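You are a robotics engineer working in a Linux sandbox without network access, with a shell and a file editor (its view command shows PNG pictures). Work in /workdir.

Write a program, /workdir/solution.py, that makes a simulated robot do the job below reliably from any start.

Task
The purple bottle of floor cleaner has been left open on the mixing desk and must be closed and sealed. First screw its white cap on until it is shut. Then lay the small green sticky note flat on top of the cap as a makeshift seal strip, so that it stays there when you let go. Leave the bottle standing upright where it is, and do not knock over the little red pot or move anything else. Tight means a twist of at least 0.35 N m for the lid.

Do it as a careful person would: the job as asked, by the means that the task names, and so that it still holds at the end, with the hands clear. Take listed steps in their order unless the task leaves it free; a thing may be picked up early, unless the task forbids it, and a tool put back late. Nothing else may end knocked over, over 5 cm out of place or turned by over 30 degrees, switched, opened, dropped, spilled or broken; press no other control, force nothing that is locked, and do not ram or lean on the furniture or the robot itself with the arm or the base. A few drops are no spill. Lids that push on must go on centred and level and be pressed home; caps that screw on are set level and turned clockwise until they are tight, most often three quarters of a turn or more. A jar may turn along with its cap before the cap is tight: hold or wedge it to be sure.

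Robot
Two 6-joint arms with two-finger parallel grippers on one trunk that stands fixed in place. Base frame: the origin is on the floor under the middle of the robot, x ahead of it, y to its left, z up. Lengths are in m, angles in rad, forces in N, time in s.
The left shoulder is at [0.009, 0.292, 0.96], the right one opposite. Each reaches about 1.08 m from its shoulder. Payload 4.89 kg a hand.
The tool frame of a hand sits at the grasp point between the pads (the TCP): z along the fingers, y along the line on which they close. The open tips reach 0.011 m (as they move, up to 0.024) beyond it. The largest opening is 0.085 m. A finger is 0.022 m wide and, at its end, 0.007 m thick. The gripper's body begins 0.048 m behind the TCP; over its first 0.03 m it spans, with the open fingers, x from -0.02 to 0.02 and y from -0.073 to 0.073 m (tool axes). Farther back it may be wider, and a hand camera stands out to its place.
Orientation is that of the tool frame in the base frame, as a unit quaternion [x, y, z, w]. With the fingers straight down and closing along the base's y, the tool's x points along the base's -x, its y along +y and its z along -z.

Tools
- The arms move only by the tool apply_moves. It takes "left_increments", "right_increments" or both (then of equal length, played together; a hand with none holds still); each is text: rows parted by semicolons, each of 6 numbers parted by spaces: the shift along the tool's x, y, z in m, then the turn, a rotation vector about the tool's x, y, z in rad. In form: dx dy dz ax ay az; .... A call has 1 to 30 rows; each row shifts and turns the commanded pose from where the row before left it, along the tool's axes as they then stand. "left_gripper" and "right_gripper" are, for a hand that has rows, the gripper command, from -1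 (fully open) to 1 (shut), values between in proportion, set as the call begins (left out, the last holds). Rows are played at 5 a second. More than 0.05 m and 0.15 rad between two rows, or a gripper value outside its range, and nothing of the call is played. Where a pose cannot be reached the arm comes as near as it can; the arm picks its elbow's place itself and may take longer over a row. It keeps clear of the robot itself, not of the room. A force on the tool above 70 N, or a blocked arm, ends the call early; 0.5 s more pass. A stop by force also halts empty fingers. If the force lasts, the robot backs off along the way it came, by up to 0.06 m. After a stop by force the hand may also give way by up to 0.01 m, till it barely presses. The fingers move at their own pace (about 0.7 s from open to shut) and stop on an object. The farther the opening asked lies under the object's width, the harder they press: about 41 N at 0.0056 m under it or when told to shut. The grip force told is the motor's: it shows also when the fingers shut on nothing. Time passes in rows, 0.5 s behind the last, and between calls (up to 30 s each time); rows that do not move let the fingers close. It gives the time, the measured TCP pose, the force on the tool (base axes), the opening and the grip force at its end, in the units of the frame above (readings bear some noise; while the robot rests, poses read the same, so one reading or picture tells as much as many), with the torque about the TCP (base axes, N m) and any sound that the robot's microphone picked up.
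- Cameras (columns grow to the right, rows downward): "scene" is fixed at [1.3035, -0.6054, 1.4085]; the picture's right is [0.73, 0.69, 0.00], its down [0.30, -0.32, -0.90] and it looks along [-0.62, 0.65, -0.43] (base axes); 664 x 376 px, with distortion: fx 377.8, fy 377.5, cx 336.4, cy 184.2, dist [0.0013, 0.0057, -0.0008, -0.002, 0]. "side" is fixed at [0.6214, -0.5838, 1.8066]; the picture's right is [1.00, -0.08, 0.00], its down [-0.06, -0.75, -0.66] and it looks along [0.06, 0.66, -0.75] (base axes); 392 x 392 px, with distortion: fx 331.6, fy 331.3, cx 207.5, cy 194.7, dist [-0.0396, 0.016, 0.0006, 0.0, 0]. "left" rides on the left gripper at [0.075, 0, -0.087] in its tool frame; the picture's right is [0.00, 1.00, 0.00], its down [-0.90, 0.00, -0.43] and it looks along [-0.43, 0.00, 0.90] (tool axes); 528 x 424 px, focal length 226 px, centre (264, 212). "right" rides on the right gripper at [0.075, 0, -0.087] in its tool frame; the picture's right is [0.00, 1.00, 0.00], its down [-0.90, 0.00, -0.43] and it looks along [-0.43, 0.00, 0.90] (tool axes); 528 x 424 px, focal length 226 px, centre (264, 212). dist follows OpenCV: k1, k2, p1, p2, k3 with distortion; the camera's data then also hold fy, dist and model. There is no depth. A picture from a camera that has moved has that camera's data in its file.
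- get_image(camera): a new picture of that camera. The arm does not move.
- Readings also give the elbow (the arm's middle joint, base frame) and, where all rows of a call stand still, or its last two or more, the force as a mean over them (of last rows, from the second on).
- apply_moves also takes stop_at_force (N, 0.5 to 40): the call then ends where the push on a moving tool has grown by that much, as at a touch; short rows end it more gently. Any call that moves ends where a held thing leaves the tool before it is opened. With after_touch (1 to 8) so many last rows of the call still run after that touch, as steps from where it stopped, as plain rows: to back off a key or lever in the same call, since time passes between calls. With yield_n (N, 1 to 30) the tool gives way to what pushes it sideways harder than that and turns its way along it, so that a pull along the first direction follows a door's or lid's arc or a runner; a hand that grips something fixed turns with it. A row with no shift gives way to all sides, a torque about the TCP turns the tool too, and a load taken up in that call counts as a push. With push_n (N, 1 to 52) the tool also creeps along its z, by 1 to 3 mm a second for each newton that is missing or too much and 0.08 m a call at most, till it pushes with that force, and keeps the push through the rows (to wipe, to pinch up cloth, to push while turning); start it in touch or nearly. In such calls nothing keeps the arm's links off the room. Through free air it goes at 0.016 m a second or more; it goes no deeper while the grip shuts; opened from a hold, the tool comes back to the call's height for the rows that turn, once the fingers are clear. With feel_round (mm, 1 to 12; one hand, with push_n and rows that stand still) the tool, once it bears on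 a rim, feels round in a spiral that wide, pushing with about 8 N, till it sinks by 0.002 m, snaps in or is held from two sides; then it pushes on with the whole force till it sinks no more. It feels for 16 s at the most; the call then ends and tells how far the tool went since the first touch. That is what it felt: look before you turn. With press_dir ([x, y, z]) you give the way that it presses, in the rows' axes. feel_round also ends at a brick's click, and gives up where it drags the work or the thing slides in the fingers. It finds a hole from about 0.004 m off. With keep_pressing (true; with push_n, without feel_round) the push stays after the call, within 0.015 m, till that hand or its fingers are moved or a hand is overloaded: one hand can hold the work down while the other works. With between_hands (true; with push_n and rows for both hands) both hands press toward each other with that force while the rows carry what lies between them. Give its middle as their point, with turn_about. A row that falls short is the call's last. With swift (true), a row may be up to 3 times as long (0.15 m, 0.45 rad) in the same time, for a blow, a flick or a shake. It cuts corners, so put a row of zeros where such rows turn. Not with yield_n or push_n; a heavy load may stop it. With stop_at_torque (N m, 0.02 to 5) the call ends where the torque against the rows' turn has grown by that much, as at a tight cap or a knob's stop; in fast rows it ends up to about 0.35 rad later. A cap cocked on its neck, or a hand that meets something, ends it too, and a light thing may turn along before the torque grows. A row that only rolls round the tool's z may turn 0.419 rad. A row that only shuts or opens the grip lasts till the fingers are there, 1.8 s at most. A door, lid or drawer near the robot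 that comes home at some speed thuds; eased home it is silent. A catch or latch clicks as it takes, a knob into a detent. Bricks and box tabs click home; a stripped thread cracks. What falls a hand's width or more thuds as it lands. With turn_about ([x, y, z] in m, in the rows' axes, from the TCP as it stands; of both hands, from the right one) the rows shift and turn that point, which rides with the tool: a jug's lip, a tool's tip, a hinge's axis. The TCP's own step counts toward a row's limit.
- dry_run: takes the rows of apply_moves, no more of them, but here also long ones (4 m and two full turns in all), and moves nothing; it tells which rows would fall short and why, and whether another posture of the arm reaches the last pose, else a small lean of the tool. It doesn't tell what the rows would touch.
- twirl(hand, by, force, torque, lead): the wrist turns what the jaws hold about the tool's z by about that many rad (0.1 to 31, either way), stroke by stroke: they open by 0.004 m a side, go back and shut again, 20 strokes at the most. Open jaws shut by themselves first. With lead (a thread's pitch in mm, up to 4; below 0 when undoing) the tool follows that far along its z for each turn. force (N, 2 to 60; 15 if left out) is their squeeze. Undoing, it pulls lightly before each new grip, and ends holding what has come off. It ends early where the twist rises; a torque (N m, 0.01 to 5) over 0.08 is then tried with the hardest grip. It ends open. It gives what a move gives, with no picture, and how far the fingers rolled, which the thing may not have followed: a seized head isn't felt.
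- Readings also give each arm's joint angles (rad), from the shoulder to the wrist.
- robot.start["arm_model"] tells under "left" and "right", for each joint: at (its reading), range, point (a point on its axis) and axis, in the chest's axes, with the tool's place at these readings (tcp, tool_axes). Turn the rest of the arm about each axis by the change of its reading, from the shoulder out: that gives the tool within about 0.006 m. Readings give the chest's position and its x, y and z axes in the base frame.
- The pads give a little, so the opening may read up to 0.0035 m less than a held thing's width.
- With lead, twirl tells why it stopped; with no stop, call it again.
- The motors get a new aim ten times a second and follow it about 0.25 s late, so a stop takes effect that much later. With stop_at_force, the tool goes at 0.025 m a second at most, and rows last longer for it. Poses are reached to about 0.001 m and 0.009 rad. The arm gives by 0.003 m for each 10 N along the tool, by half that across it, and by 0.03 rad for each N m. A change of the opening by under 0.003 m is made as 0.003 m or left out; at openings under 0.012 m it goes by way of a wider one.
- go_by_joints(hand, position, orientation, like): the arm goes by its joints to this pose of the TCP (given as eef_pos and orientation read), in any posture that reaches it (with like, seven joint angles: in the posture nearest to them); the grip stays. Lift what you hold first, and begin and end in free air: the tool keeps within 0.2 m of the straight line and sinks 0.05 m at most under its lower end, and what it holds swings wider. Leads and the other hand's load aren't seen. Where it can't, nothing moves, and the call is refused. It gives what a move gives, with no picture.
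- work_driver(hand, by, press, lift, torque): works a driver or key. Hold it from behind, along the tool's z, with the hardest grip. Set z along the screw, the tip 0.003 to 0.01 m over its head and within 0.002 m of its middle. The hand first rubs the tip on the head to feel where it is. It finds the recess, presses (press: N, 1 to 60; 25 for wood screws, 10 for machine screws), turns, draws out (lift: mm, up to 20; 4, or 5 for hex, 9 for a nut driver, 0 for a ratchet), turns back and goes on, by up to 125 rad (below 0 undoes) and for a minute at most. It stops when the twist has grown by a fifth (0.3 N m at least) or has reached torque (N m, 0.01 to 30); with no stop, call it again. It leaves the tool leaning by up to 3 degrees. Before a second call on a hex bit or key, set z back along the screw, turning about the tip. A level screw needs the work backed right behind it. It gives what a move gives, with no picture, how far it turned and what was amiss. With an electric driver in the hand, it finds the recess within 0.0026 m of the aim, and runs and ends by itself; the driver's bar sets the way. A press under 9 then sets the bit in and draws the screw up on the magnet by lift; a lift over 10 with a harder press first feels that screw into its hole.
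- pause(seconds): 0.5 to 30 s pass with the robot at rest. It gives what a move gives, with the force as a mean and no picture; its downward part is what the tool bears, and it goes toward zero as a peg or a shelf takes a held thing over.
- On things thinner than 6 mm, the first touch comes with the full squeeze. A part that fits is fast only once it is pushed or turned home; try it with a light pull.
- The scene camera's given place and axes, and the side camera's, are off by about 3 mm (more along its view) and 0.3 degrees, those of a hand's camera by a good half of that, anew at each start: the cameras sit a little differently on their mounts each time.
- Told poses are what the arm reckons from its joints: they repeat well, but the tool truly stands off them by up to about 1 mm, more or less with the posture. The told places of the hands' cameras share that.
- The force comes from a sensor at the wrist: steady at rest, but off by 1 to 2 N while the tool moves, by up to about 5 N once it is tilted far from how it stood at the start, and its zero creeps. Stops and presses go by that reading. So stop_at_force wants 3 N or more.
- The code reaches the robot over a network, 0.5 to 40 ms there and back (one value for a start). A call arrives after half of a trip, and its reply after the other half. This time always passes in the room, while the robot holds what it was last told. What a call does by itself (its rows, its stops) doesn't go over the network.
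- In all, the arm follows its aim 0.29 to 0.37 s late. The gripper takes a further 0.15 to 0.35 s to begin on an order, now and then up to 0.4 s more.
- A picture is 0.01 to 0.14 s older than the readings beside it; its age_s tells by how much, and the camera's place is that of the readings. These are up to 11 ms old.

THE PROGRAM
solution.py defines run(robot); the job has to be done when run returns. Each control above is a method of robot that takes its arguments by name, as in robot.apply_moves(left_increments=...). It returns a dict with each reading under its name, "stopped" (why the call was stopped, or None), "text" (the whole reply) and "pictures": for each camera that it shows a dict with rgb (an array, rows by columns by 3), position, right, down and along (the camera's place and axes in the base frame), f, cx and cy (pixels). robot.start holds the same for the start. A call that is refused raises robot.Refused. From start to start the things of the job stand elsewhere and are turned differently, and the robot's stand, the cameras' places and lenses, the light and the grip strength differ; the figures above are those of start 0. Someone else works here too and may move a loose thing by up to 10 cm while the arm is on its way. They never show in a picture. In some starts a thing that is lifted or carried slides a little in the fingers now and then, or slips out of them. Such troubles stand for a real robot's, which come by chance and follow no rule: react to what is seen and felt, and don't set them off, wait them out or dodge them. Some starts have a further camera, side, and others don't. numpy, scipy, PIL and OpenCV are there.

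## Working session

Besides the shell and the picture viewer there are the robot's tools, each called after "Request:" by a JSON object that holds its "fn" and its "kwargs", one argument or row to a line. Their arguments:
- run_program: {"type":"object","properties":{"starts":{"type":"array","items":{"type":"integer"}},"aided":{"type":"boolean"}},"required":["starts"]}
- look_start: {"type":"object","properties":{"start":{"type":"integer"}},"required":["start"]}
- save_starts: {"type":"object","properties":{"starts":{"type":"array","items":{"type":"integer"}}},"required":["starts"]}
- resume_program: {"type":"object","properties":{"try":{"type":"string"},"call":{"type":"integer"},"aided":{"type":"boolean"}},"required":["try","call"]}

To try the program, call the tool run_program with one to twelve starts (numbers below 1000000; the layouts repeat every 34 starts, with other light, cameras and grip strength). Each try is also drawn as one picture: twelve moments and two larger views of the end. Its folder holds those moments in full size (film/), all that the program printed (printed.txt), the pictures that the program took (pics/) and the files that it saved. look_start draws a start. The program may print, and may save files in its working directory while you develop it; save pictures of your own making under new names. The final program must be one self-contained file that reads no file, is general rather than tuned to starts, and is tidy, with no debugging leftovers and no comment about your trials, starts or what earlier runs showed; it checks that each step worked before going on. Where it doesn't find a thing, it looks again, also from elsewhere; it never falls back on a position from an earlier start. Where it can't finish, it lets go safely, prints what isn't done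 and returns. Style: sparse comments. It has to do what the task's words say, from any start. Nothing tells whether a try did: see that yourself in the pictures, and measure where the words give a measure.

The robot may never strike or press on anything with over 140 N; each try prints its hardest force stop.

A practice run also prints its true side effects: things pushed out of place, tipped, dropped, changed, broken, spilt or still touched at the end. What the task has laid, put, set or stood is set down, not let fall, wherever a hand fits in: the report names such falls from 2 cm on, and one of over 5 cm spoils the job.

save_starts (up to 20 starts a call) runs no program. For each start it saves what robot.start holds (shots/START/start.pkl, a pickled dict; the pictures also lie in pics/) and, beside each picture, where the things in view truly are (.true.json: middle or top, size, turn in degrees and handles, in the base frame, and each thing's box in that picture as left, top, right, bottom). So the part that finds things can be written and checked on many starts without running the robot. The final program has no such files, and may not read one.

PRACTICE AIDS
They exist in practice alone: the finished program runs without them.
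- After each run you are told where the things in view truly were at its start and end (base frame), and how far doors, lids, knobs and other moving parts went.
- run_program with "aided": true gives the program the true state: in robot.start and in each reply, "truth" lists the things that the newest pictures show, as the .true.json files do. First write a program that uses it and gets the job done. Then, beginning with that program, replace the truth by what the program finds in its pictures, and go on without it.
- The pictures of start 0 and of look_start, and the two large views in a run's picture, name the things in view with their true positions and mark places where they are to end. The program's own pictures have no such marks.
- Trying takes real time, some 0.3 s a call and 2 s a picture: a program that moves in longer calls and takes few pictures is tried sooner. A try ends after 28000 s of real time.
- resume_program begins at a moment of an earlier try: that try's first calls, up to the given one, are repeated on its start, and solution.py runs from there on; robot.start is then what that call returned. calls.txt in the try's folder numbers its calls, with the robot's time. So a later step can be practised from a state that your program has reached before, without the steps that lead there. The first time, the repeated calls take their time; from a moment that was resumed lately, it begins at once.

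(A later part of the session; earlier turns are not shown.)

```bash
cd /workdir && cat src/4_job.py
```

```text
# The job

Sighting = namedtuple('Sighting', 'shape pose grasp view')


class Job:
    def __init__(self, robot):
        self.robot = robot
        self.left, self.right = Arm(robot, 'left'), Arm(robot, 'right')
        self.left.other, self.right.other = self.right, self.left
        self.fixed_cameras = [name for name in robot.start['pictures'] if name not in ('left', 'right')]
        self.rim = self.cap = self.note = None
        self.hold = self.cap_rest = self.pinch = None
        self.share_work(self.left)
        self.turned, self.slack, self.misses = 0.0, 0.0, 0
        self.undone = ['the cap is not on the bottle', 'the cap is not tight', 'the note is not on the cap']

    @property
    def ceiling(self):
        return self.rim[2] + CEILING

    def run(self):
        self.survey()
        self.retry(self.hold_bottle, self.release_bottle)
        self.retry(self.put_cap_on, self.set_cap_aside, tries=15)
        self.undone.pop(0)
        self.retry(self.screw_cap, self.leave_cap, tries=2)
        self.undone.pop(0)
        self.leave_cap()
        self.release_bottle()
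        self.retry(self.move_note, self.leave_note)

    def retry(self, step, back_out, tries=4):
        for left in reversed(range(tries)):
            try:
                return step()
            except (Setback, self.robot.Refused) as trouble:
                print(f'Setback: {trouble}')
                self.attempt(back_out)
                if not left:
                    raise

    def attempt(self, step, *args):
        with suppress(Setback, self.robot.Refused):
            step(*args)

    def give_up(self):
        if self.hold:
            for step in (self.put_note_back, self.leave_cap, self.release_bottle):
                self.attempt(step)

    # Finding things

    def survey(self):
        views = [View(picture) for picture in self.robot.start['pictures'].values()]
        room = grid((0.75, 0, 1.05), (0.5, 0.9, 0.25), 0.01)
        hint = search(views, NECK, room, 2)[0]
        for swing, dip in ((0, 55), (-35, 50), (35, 50), (0, 80)):
            for arm in (self.left, self.right):
                base = arm.chain.base
                heading = rad(swing) + bearing((arm.home[0] if hint is None else hint) - base)
                if arm.chain.solve(arm.home[0], aim(heading, rad(dip), np.pi), False) is not None:
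                    arm.travel(arm.home[0], aim(heading, rad(dip), np.pi), rest=2)
                    views.append(arm.look())
            self.rim = spot(views, [NECK], room)
            if self.rim is not None:
                self.note = spot(views, [NOTE], layer(self.rim[2] - BOTTLE_HEIGHT + POT_HEIGHT + 0.015, 0.036))
            if self.rim is not None and self.note is not None:
                desk = self.note[2] - POT_HEIGHT
                self.rim[2] = desk + BOTTLE_HEIGHT
                self.cap = spot(views, [CAP, LYING_CAP], layer(desk + CAP_HEIGHT / 2, 0.006))
                if self.cap is not None:
                    return
        missing = [t.name for t, at in ((NECK, self.rim), (CAP, self.cap), (NOTE, self.note)) if at is None]
        raise Setback(f'cannot find the {" or the ".join(missing)}')

    def find_again(self, arm, shapes, last):
        """Searches the whole desk, with the fixed cameras and from several places above it."""
        views = [View(self.robot.get_image(camera=name)['pictures'][name]) for name in self.fixed_cameras]
        self.rise(arm)
        p, R = arm.goal
        aside = cross(UP, level(bearing(R[:, 2])))
        for offset in (0, -0.1, 0.1):
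            place = p + offset * aside + UP * abs(offset) / 2
            if arm.chain.solve(place, R, arm.flipped) is not None:
                arm.travel(place, R, arm.flipped, rest=2)
                views.append(arm.look())
                found = spot(views, shapes, layer(last[2], 0.024 if shapes[0] is NECK else 0.006))
                if found is not None:
                    return np.r_[found[:2], last[2:]]
        raise Setback(f'cannot find the {shapes[0].name}')

    def close_in(self, arm, shapes, pose, plan, far, near, gap, height_sd):
        """Brings a hand to a standoff from a thing, measuring it from two places on the way."""
        above, turns = True, 0
        for _ in range(6):
            grasp = plan(pose)
            if above:
                self.rise(arm)
                arm.travel(*grasp.pose(far[0], self.ceiling - grasp.point[2]), grasp.flipped, gap=gap)
            views = [arm.look_from(*grasp.pose(*far))]
            _, seen, share = recognise(views, shapes, pose, 0.05, height_sd)
            if share < 0.55:
                pose, above = self.find_again(arm, shapes, pose), True
                continue
            better = plan(seen)
            veers = turns < 2 and abs(wrap(better.heading - grasp.heading)) > 0.12
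            above, turns = veers or np.linalg.norm(seen[:3] - pose[:3]) > 0.03, turns + veers
            grasp, pose = grasp._replace(point=better.point), seen
            if above:
                continue
            views.append(arm.look_from(*grasp.pose(*near)))
            shape, seen, share = recognise(views, shapes, pose, 0.025, height_sd)
            if share > 0.5:
                return Sighting(shape, seen, grasp._replace(point=plan(seen).point), views[-1])
        raise Setback(f'cannot get a clear look at the {shapes[0].name}')

    def rise(self, arm, back=0.0, over=CEILING):
        """Draws the hand back and takes it up above the bottle, flattening it if it is steep."""
        if arm.p[2] > self.rim[2] + over - 0.03:
            return
        away, inward = -level(bearing(arm.R[:, 2])), level(bearing(arm.chain.base - arm.p))
        if back:
            poses = [(arm.p + d * (away + UP / 5), arm.R) for d in (back, back / 2, 0)]
            arm.line(*arm.first_reached(poses), step=0.025, may_stop=True)
        R = turn(cross(UP, away), max(np.arcsin(-arm.R[2, 2]) - rad(30), 0)) @ arm.R
        above = np.r_[arm.p[:2], self.rim[2] + over] + 0.03 * away
        arm.line(*arm.first_reached([(above + d * inward, turn(UP, share * angle_about(UP, away, inward)) @ R)
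                                     for share in (0, 0.4) for d in (0, 0.03, -0.03, 0.06, -0.06, 0.1)]))

    def choose(self, arm, grasps, merit, *standoffs):
        for grasp in sorted(grasps, key=merit, reverse=True):
            if arm.reaches(grasp, *standoffs):
                return grasp
        raise Setback(f'the {arm.side} hand cannot reach its place')

    # The bottle

    def hold_bottle(self):
        left = self.left

        def plan(pose):
            self.rim = pose[:3]
            return Grasp(self.rim - UP * SHOULDER, 0.004, bearing(self.rim - left.chain.base) - rad(8), rad(17), np.pi)

        self.hold = self.close_in(left, [NECK], self.rim, plan, (0.145, 0.17), (0.075, 0.04), 0.085, 0.005).grasp
        left.line(*self.hold.pose(0.048, 0.015))
        left.line(*self.hold.pose(), step=0.01, stop_at_force=5)
        self.grip_bottle()

    def grip_bottle(self):
        left, self.slack = self.left, 0.0
        for gap in np.arange(0.073, 0.036, -0.0031):
            left.jaws(gap)
            if left.grip > 8:
                left.jaws(left.gap)
                return left.press(7, 8, keep_pressing=True)
        raise Setback('the left hand missed the bottle')

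    def loosen_grip(self):
        left = self.left
        left.shift(UP * 0.008, gap=0.085, may_stop=True)
        left.jaws(0.085)
        left.goal = left.p, left.R

    def mend_grip(self):
        """Grips anew if the bottle has come loose, or if its cap shows it off the middle of the pads."""
        left = self.left
        p, R = self.hold._replace(point=np.r_[self.cap[:2], self.rim[2] - SHOULDER]).pose()
        if left.gap < self.slack or abs((p - left.p) @ level(self.hold.heading)) > 0.006:
            self.loosen_grip()
            left.line(p, R, step=0.005, stop_at_force=5, may_stop=True)
            self.grip_bottle()

    def clamp_bottle(self):
        """A hard grip can turn the oval bottle or squeeze it out, so it comes last and closes only so far."""
        left = self.left
        self.slack = left.gap - 0.007
        left.jaws(self.slack - 0.002)
        left.press(20, 8, keep_pressing=True)

    def release_bottle(self):
        if self.left.p[2] < self.rim[2]:
            self.loosen_grip()
            self.rise(self.left, 0.09)

    # The cap

    def cap_grasp(self, centre, heading):
        return Grasp(centre + UP * 0.0075, 0.008, heading, rad(28))

    def turning_range(self, centre, *standoffs):
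        """The right hand's headings at the start and the end of a clockwise stroke that spares the left hand."""
        def reached(degrees):
            return self.right.reaches(self.cap_grasp(centre, self.hold.heading + rad(degrees)), *standoffs)

        apart = max((list(span) for ok, span in groupby(range(55, 118), reached) if ok), key=len, default=None)
        if not apart:
            raise Setback('the right hand cannot reach the neck')
        end = max(apart[0], apart[-1] - 44, min(65, apart[-1] - 9))
        return self.hold.heading + rad([apart[-1], end])

    def seat_heading(self):
        return self.turning_range(self.rim, (0, 0.026), (0.035, 0.04), (0.11, 0.005), (0.11, CEILING))[0]

    def sight_neck(self):
        right, start = self.right, self.seat_heading()

        def plan(pose):
            return self.cap_grasp(pose[:3], start)

        self.rim = self.close_in(right, [NECK], self.rim, plan, (0.11, 0.005), (0.045, 0.03), 0.065, 0.004).pose[:3]
        self.rise(right, 0.03)

    def put_cap_on(self):
        right = self.right
        self.sight_neck()
        held_at, start = self.left.p, self.seat_heading()
        grasp = self.find_cap(start)
        in_hand = self.pick_cap(grasp)
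        self.rise(right, over=0.06)
        rim = self.rim + (self.left.p - held_at) * [1, 1, 0]
        right.travel(*self.cap_grasp(rim, start).pose(0.035, 0.04), rest=2)
        seen, share = measure([right.look()], CAP, right.p + right.R @ in_hand, 0.012, 0.002)
        if share < 0.35 or not self.holds_cap():
            raise Setback('the cap is not properly in the hand')
        self.seat_cap(rim, seen[:3] - right.p)

    def room_for(self, grasp):
        return min(grasp.clearance(self.rim, BOTTLE_RADIUS), 0.05) + min(grasp.clearance(self.note, NOTE_LENGTH / 2), 0.02)

    def find_cap(self, heading):
        """A grasp on the cap, which is first stood the right way up if it has tumbled."""
        def plan(pose):
            self.cap = pose[:3]
            grasps = [self.cap_grasp(self.cap, h) for h in heading + rad(np.arange(-120, 90, 3))]
            return self.choose(self.right, grasps, lambda g: self.room_for(g) - 0.01 * abs(g.heading - heading),
                               (-0.005, 0), (0.12, 0.08), (0.12, 0.36), (0.03, 0.27))

        end_on = False
        for _ in range(8):
            seen = self.close_in(self.right, [CAP, LYING_CAP], self.cap, plan, (0.115, 0.08), (0.045, 0.024), 0.065, 0.005)
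            if seen.shape is CAP:
                if not seen.view.hollow(self.cap + UP * CAP_HEIGHT / 2, UP):
                    return seen.grasp
                heading, end_on = self.lay_cap_over(seen.grasp), True
            elif end_on or abs(np.cos(seen.pose[3] - seen.grasp.heading)) > 0.6:
                self.tip_cap(seen)
            else:
                heading, end_on = nearest_way(seen.pose[3], bearing(self.cap - self.right.chain.base)), True
        raise Setback('the cap does not stand the right way up')

    def pick_cap(self, grasp):
        """Lifts the cap and tells where its middle is in the tool frame."""
        right = self.right
        right.line(*grasp.pose(), step=0.01, stop_at_force=6)
        right.jaws(0)
        self.cap_rest = grasp
        if not self.holds_cap():
            raise Setback('the right hand missed the cap')
        in_hand = right.R.T @ (self.cap - right.p)
        right.shift(UP * 0.04, step=0.02)
        return in_hand

    def lay_cap_over(self, grasp):
        """Half a roll of the dipped hand takes an upturned cap onto its side. Tells the heading of its axis."""
        def merit(g):
            too_far = max(np.linalg.norm((g.point - right.chain.base)[:2]) - 0.93, 0)
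            detour = 0.01 * abs(g.heading - grasp.heading) + 0.05 * np.linalg.norm(g.point - self.cap)
            return self.room_for(g) - 0.3 * too_far - detour

        right, inward = self.right, level(bearing(self.note[:3] - self.cap))
        grasps = [Grasp(self.cap + UP * 0.01 + shift * inward, 0.008, h, rad(52), np.pi)
                  for h in grasp.heading + rad(np.arange(-50, 51, 10)) for shift in (0, 0.04, 0.08, 0.12)]
        down = self.choose(right, grasps, merit, (0, -0.008), (0, 0.08))
        self.pick_cap(grasp)
        right.line(*grasp.pose(0, 0.08))
        right.travel(*down.pose(0, 0.08))
        self.cap_rest = down
        right.line(*down.pose(0, 0.012), step=0.02)
        right.line(*down.pose(0, -0.008), step=0.003, stop_at_force=4, may_stop=True)
        right.jaws(0.055)
        self.cap = np.r_[down.point[:2], self.cap[2]]
        right.line(*down.pose(0.04, 0.06), step=0.02)
        return down.heading

    def tip_cap(self, seen):
        """Sweeps a fingertip up the closed end of a lying cap, so that it tips onto its open end."""
        def at(heading, dip, along):
            return Grasp(middle + along * stroke + UP * 0.012 * np.cos(dip), FINGERTIP, heading, dip)

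        def merit(g):
            overhang = np.cos(g.dip) * abs(level(g.heading) @ axis)
            return min(self.room_for(g), self.room_for(at(g.heading, g.dip, 0.018)), 0.05) - 0.06 * overhang

        right, axis = self.right, level(seen.pose[3])
        middle = self.cap + UP * (CAP_RADIUS - CAP_HEIGHT / 2)
        facing = axis * np.sign(axis @ (seen.view.at - middle))
        stroke = facing if seen.view.hollow(middle + facing * CAP_HEIGHT / 2, facing) else -facing
        grasps = [at(h, dip, -0.04) for h in seen.grasp.heading + rad(np.arange(-60, 61, 10))
                  for dip in rad([35, 45, 55, 65, 75]) if right.reaches(at(h, dip, 0.018), (0, 0.05))]
        finger = self.choose(right, grasps, merit, (0, 0.06))
        p, R = finger.pose()
        right.shift(UP * 0.04, gap=0)
        right.travel(p + UP * 0.06, R)
        right.line(p, step=0.008, stop_at_force=5)
        right.shift(-UP * 0.03, step=0.003, stop_at_force=4, may_stop=True)
        on_desk = right.p - UP * 0.011 * (np.cos(finger.dip) + R[:, 2] @ stroke)
        for along, up in ((0.01, 0.02), (0.025, 0.035), (0.04, 0.038), (0.065, 0.04)):
            right.line(on_desk + along * stroke + up * UP, step=0.003, stop_at_force=8)
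        self.cap = self.cap + 0.03 * stroke
        right.shift(UP * 0.03)

    def holds_cap(self):
        return abs(self.right.gap - 2 * CAP_RADIUS) < 0.006

    def seat_cap(self, rim, offset):
        right = self.right
        for spiral in (5, 9):
            right.line(rim + UP * 0.026 - offset, step=0.015, rest=2)
            right.shift(-UP * 0.023, step=0.003, stop_at_force=5, may_stop=True)
            if (right.p + offset - rim)[2] > 0.013:
                right.press(10, 3, feel_round=spiral)
            if (right.p + offset - rim)[2] < 0.016 and self.holds_cap():
                right.jaws(0.055)
                self.cap, self.turned = right.p + offset, 0.0
                return self.sight_cap(rim + UP * 0.009)
            right.shift(UP * 0.012, step=0.01)
        raise Setback('the cap does not go onto the neck')

    def sight_cap(self, guess):
        seen, share = measure([self.right.look()], CAP, guess, 0.012, 0.0015)
        if share < 0.45 or abs(seen[2] - guess[2]) > 0.006:
            raise Setback('the cap is not seen on the neck')
        self.cap = seen[:3]

    def set_cap_aside(self):
        right = self.right
        if self.holds_cap():
            right.shift(UP * 0.03)
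            if right.p[2] > self.rim[2]:
                right.travel(*self.cap_rest.pose(0.03, right.p[2] - self.cap_rest.point[2]))
            right.line(*self.cap_rest.pose(0, 0.02))
            right.line(*self.cap_rest.pose(0, -0.005), step=0.005, stop_at_force=4, may_stop=True)
        self.leave_cap()

    def leave_cap(self):
        self.right.jaws(0.06)
        self.rise(self.right, 0.08)

    def sweep(self, start, end, sink=0.0, rows=3):
        poses = [self.cap_grasp(self.cap, h).pose(0, -sink) for h in np.linspace(start, end, rows + 1)[1:]]
        self.right.play(poses + poses[-1:] * 2, may_stop=True)

    def try_stroke(self):
        """Swings the open hand round the cap and tells the headings between which it moves freely."""
        right, (start, end) = self.right, self.turning_range(self.cap, (0.08, 0.05))
        if right.p[2] > self.cap[2] + 0.05:
            right.travel(*self.cap_grasp(self.cap, start).pose(0.08, 0.05))
            right.line(*self.cap_grasp(self.cap, start).pose(0.06, 0.015))
        right.line(*self.cap_grasp(self.cap, start).pose(), step=0.02, rest=2)
        free = right.force
        self.sweep(start, end, rows=8)
        while np.linalg.norm(right.force - free) > 3.5 and start - end > rad(9):
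            end += rad(3)
            right.line(*self.cap_grasp(self.cap, end).pose(), rest=2)
        return start, end

    def screw_cap(self):
        """Turns until the cap is found tight in two grips, since a jolt of the bottle can feign it once."""
        self.mend_grip()
        right, (start, end) = self.right, self.try_stroke()
        twist, firm, found_tight = 0.0, 0, 0
        while self.turned < rad(560):
            idle_end = right.load
            right.line(*self.cap_grasp(self.cap, end).pose())
            self.sweep(end, start, rows=int((start - end) / 0.11) + 1)
            self.sight_cap(np.r_[self.cap[:2], self.rim[2] + 0.009 - 0.0007 * self.turned])
            self.mend_grip()
            right.line(*self.cap_grasp(self.cap, start).pose(), rest=2)
            idle_start, heading = right.load, start
            right.jaws(0)
            if not self.holds_cap():
                raise Setback('the right hand missed the cap')
            while heading > end + 1e-3:
                if not self.slack and (twist > 0.2 or self.turned > rad(215)):
                    self.clamp_bottle()
                step = min(heading - end, rad(10 if twist < 0.13 else 4))
                self.sweep(heading, heading - step, 0.002)
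                heading, self.turned = heading - step, self.turned + step
                if self.left.gap < self.slack:
                    break
                felt = right.load - idle_start - (idle_end - idle_start) * (start - heading) / (start - end)
                twist = max((felt[3:] + cross(right.p - self.cap, felt[:3]))[2], twist - 0.05)
                firm = firm + 1 if twist > TIGHT_ENOUGH else 0
                if twist > TIGHT or firm == 3:
                    twist, firm, found_tight = 0.25, 0, found_tight + 1
                    break
            if found_tight == 2:
                if self.turned < rad(150):
                    raise Setback('the cap jams before it is down')
                return
            right.jaws(0.055)
            self.sweep(heading, end, rows=int((heading - end) / 0.11) + 1)
        raise Setback('the cap does not get tight')

    # The note

    def share_work(self, carrier):
        """One hand carries the note, the other helps."""
        self.carrier, self.helper, self.steady = carrier, carrier.other, None
        self.sense = 1 if carrier is self.left else -1

    def carrying(self, middle, heading, dip):
        return Grasp(middle - OVERHANG * level(heading), FINGERTIP, heading, dip, -np.pi / 2, self.sense > 0)

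    def helping(self, point, ahead, heading, dip):
        return Grasp(point + 0.0055 * level(heading), ahead, heading, dip)

    def lengthwise(self, pose):
        return nearest_way(pose[3], bearing(pose[:3] - self.left.chain.base) - rad(20))

    def plan_pinch(self, pose):
        self.note, heading = pose, self.lengthwise(pose)
        if self.steady:
            heading = self.steady.heading - self.sense * max(self.sense * (self.steady.heading - heading), rad(70))
        grasps = [self.carrying(pose[:3] + UP * 0.0015, h, rad(21)) for h in heading + rad(np.arange(-30, 31, 3))]
        standoffs = [(0.06, 0.11)] if self.steady else [(0.06, 0.11), (0.11, 0.33)]
        return self.choose(self.carrier, grasps, lambda g: -abs(g.heading - heading), *standoffs)

    def plan_steady(self, pose):
        askew, dip = rad([90, 24] if self.helper is self.right else [-18, 27])
        self.note, heading = pose, self.lengthwise(pose) + askew
        foot = pose[:3] - UP * (POT_HEIGHT - 0.012)
        grasps = [self.helping(foot, FINGERTIP, h, dip) for h in heading + rad(np.arange(-30, 33, 3))]
        return self.choose(self.helper, grasps, lambda g: min(g.clearance(self.rim, BOTTLE_RADIUS), 0.015)
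                           - 0.005 * abs(g.heading - heading), (0.1, 0.09), (0.1, 0.36))

    def plan_pin(self, pose):
        def merit(g):
            # With its wrist close to the shoulder, an elbow swings into the other arm's way.
            wrist = g.pose(chain.tool * np.cos(g.dip))[0]
            cramped = max(0.29 - np.linalg.norm((wrist - chain.base)[:2]), 0)
            return -abs(g.heading - heading) - max(rad(30) - g.dip, (g.dip - rad(30)) / 2) - 10 * cramped

        self.cap, chain = pose[:3], self.helper.chain
        heading = self.hold.heading + rad(85) * (self.helper is self.right)
        grasps = [self.helping(self.cap + UP * (CAP_HEIGHT / 2 + 0.01), FINGERTIP, h, rad(dip))
                  for h in heading + rad(np.arange(-40, 41, 2)) for dip in (20, 25, 30, 45, 55)]
        return self.choose(self.helper, grasps, merit, (-0.005, 0.025), (0.09, 0.03), (0.09, 0.12))

    def plan_lay(self, pin):
        heading = pin.heading - self.sense * rad(84)
        grasps = [self.carrying(self.cap + UP * (CAP_HEIGHT / 2 + 0.009), h, rad(dip))
                  for h in heading + rad(np.arange(-14, 15, 2)) for dip in (0, 4, 8, 12)]
        return self.choose(self.carrier, grasps, lambda g: g.dip - 0.2 * abs(g.heading - heading), (-0.006, 0.02), (0.08, 0.04))

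    def move_note(self):
        if not self.pinch:
            self.find_note()
            self.steady_pot()
            self.pinch_note()
            self.peel_note()
        self.lay_note()

    def find_note(self):
        """Measures the note, and gives it to the right hand if the bottle bars that one from the pot."""
        left = self.left
        self.share_work(left)
        for arm in (self.right, left):
            self.rise(arm, 0.07)
            if not arm.flipped:
                arm.travel(*arm.home)
        if len(self.note) < 4:
            self.note = np.r_[self.note, bearing(self.note - left.chain.base) - rad(20)]
        self.close_in(left, [NOTE], self.note, self.plan_pinch, (0.11, 0.13), (0.05, 0.07), 0.019, 0.004)
        left.shift(UP * 0.05 - 0.05 * level(bearing(left.R[:, 2])))
        for carrier in (left, self.right):
            self.share_work(carrier)
            with suppress(Setback):
                self.steady = self.plan_steady(self.note)
                apart = abs(self.steady.heading - self.plan_pinch(self.note).heading)
                if self.steady.clearance(self.rim, BOTTLE_RADIUS) > 0 and apart > rad(58):
                    return
        raise Setback('there is no room for both hands at the pot')

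    def steady_pot(self):
        """The note sticks to the light pot, so the helper holds the pot down."""
        helper = self.helper
        self.steady = self.close_in(helper, [NOTE], self.note, self.plan_steady, (0.1, 0.09), (0.05, 0.01), 0.045, 0.004).grasp
        helper.line(*self.steady.pose(), step=0.01, stop_at_force=6)
        helper.jaws(2 * POT_RADIUS - 0.004)
        if abs(helper.gap - 2 * POT_RADIUS) > 0.003:
            raise Setback(f'the {helper.side} hand missed the pot')

    def pinch_note(self):
        carrier, helper, pinch = self.carrier, self.helper, self.plan_pinch(self.note)
        if carrier.p[2] > self.rim[2]:
            carrier.travel(*pinch.pose(0.06, self.ceiling - pinch.point[2]), pinch.flipped, gap=0.019)
        views = [carrier.look_from(*pinch.pose(*standoff)) for standoff in ((0.06, 0.11), (0.035, 0.04))]
        seen, share = measure(views, NOTE, self.note, 0.012, 0.003)
        if share < 0.5:
            raise Setback('cannot get a clear look at the note')
        # The helper's fingers centre the pot, which tells the note's distance better than the camera can.
        ray, across = unit(seen[:3] - views[-1].at), helper.R[:, 1]
        seen[:3] += ray * (np.clip((helper.p - seen[:3]) @ across / (ray @ across), -0.007, 0.007) + 0.002 * self.misses)
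        pinch = self.plan_pinch(seen)
        aside = 0.012 * np.cos(self.steady.heading - pinch.heading) * level(self.steady.heading)
        pinch = pinch._replace(point=pinch.point + aside)
        # The narrower opening passes over a finger of the helper that bars the wider one.
        for gap, up in ((0.019, 0), (0.013, 0.002)):
            carrier.line(*pinch.pose(0.02, up), gap=gap)
            carrier.line(*pinch.pose(), step=0.005, rest=1, stop_at_force=5, may_stop=True)
            if np.linalg.norm(carrier.p - pinch.pose()[0]) < 0.008:
                carrier.jaws(0)
                self.pinch = pinch
                return
        raise Setback(f'the {carrier.side} hand does not get to the note')

    def peel_note(self):
        self.carrier.shift(UP * 0.02, step=0.004)
        self.carrier.shift(UP * 0.02 - 0.02 * level(self.pinch.heading), step=0.02)
        self.helper.jaws(0.045)
        self.rise(self.helper, 0.08)

    def lay_note(self):
        carrier, helper = self.carrier, self.helper
        self.cap = np.r_[self.cap[:2], self.rim[2] + 0.006]
        if carrier is self.right:
            # It lies below the left hand's way to the cap, so it goes first.
            self.rise(carrier, over=0.08)
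            carrier.travel(*self.plan_lay(self.plan_pin(self.cap)).pose(0.08, 0.04))
        pin = self.close_in(helper, [CAP], self.cap, self.plan_pin, (0.09, 0.02), (0.045, 0.045), 0.06, 0.003).grasp
        lay, top = self.plan_lay(pin), self.cap + UP * CAP_HEIGHT / 2
        self.rise(carrier, over=0.08)
        carrier.travel(*lay.pose(0.03, 0.035), lay.flipped)
        carrier.line(*lay.pose(0, 0.012), rest=2)
        held = NOTE._replace(hull=NOTE.hull @ turn((0, 1, 0), -lay.dip), cut=(-0.008, -1, -1),
                             yaws=lay.heading + rad(np.arange(-60, 61, 10)))
        seen, share = measure([helper.look()], held, top + UP * (0.021 - OVERHANG * np.tan(lay.dip)), 0.02, 0.002)
        if share < 0.5 and carrier.gap < 0.0002:
            self.pinch, self.misses = None, self.misses + 1
            raise Setback('the note is not in the hand')
        off_centre = np.clip((top - seen[:3]) * [1, 1, 0], -0.01, 0.01) * (share >= 0.5) + 0.002 * level(lay.heading)
        carrier.line(*lay._replace(point=lay.point + off_centre).pose(), step=0.004, stop_at_force=4, may_stop=True)
        self.pin_note(pin._replace(point=pin.point + 0.003 * level(lay.heading)))
        view = helper.look_from(*pin.pose(0.04, 0.04), gap=0.06)
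        seen, share = measure([view], NOTE, top, 0.03, 0.002)
        if share < 0.4 or np.linalg.norm((seen[:3] - top)[:2]) > 0.015:
            raise Setback('the note is not seen on the cap')
        self.attempt(helper.line, *pin.pose(0.09, 0.12))

    def pin_note(self, pin):
        """The glue clings to the lower finger, so the helper's fingertip keeps the note down as the carrier leaves."""
        carrier, helper = self.carrier, self.helper
        helper.line(*pin.pose(0, 0.02), gap=0, rest=3)
        helper.shift(-UP * 0.03, step=0.003, stop_at_force=4, may_stop=True)
        helper.press(7, 4, keep_pressing=True)
        carrier.shift(UP * 0.005, gap=0.012, step=0.002, rest=2)
        carrier.shift(-0.03 * level(bearing(carrier.R[:, 2])), step=0.006)
        self.rise(carrier, 0.06)
        helper.shift(UP * 0.02, step=0.007)

    def leave_note(self):
        self.carrier.jaws(0 if self.pinch else 0.015)
        self.helper.jaws(max(self.helper.gap, 0.045))
        for arm in (self.carrier, self.helper):
            self.attempt(self.rise, arm, 0.07)

    def put_note_back(self):
        carrier = self.carrier
        if self.pinch:
            carrier.travel(*self.pinch.pose(0.03, self.ceiling - self.pinch.point[2]), self.pinch.flipped)
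            carrier.line(*self.pinch.pose(0, 0.02))
            carrier.line(*self.pinch.pose(), step=0.004, stop_at_force=4, may_stop=True)
            carrier.jaws(0.015)
            self.rise(carrier, 0.05)


def run(robot):
    job = Job(robot)
    try:
        job.run()
    except (Setback, robot.Refused) as trouble:
        job.give_up()
        print(f'Not done: {"; ".join(job.undone)} ({trouble}).')
    else:
        print('The cap is tight and the note lies on it.')
```

```bash
cd /workdir && cmp solution.py runs/064_start304/solution.py && echo "same as the tried file"; grep -n "^TIGHT\|^import\|^from\|print(" solution.py; echo; grep -n "#" solution.py | cut -c1-170; echo; grep -c Setback runs/06[234]_*/printed.txt | grep -v ":0"; grep -h Setback runs/06[234]_*/printed.txt | sort | uniq -c
```

```text
same as the tried file
7:from collections import namedtuple
8:from contextlib import suppress
9:from itertools import groupby
11:import cv2
12:import numpy as np
13:from scipy.spatial.transform import Rotation
26:TIGHT, TIGHT_ENOUGH = 0.52, 0.43
514:                print(f'Setback: {trouble}')
1062:        print(f'Not done: {"; ".join(job.undone)} ({trouble}).')
1064:        print('The cap is tight and the note lies on it.')

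20:SHOULDER = 0.036  # from the bottle's rim down to where it is held
22:OVERHANG = 0.0155  # from the fingertips that hold the note to its middle
25:CEILING = 0.14  # height over the bottle's rim at which the hands travel
33:# Geometry
87:# Vision
106:# colour tells the thing from others, tone from its background; hull: the corners of its shape;
107:# core: points inside it; halo: a radius that is outside it; yaws: the turns to try; cut: where its outline begins.
294:# Arms
357:    # Spheres round the hand: x, y, z in tool axes and radius.
477:# The job
528:    # Finding things
613:    # The bottle
663:    # The cap
883:    # The note
917:            # With its wrist close to the shoulder, an elbow swings into the other arm's way.
980:        # The helper's fingers centre the pot, which tells the note's distance better than the camera can.
986:        # The narrower opening passes over a finger of the helper that bars the wider one.
1006:            # It lies below the left hand's way to the cap, so it goes first.

runs/062_start274/printed.txt:1
runs/062_start280/printed.txt:1
runs/062_start285/printed.txt:1
runs/063_start276/printed.txt:1
runs/063_start278/printed.txt:1
runs/063_start286/printed.txt:2
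      1 Setback: the left hand stopped in row 6 (left hand): the force on the tool changed by as much as was asked; the commanded pose now lies on the row's line, as far along as the tool got
      6 Setback: the right hand stopped in row 6 (right hand): the held thing left the tool; the commanded pose is now the measured one
```

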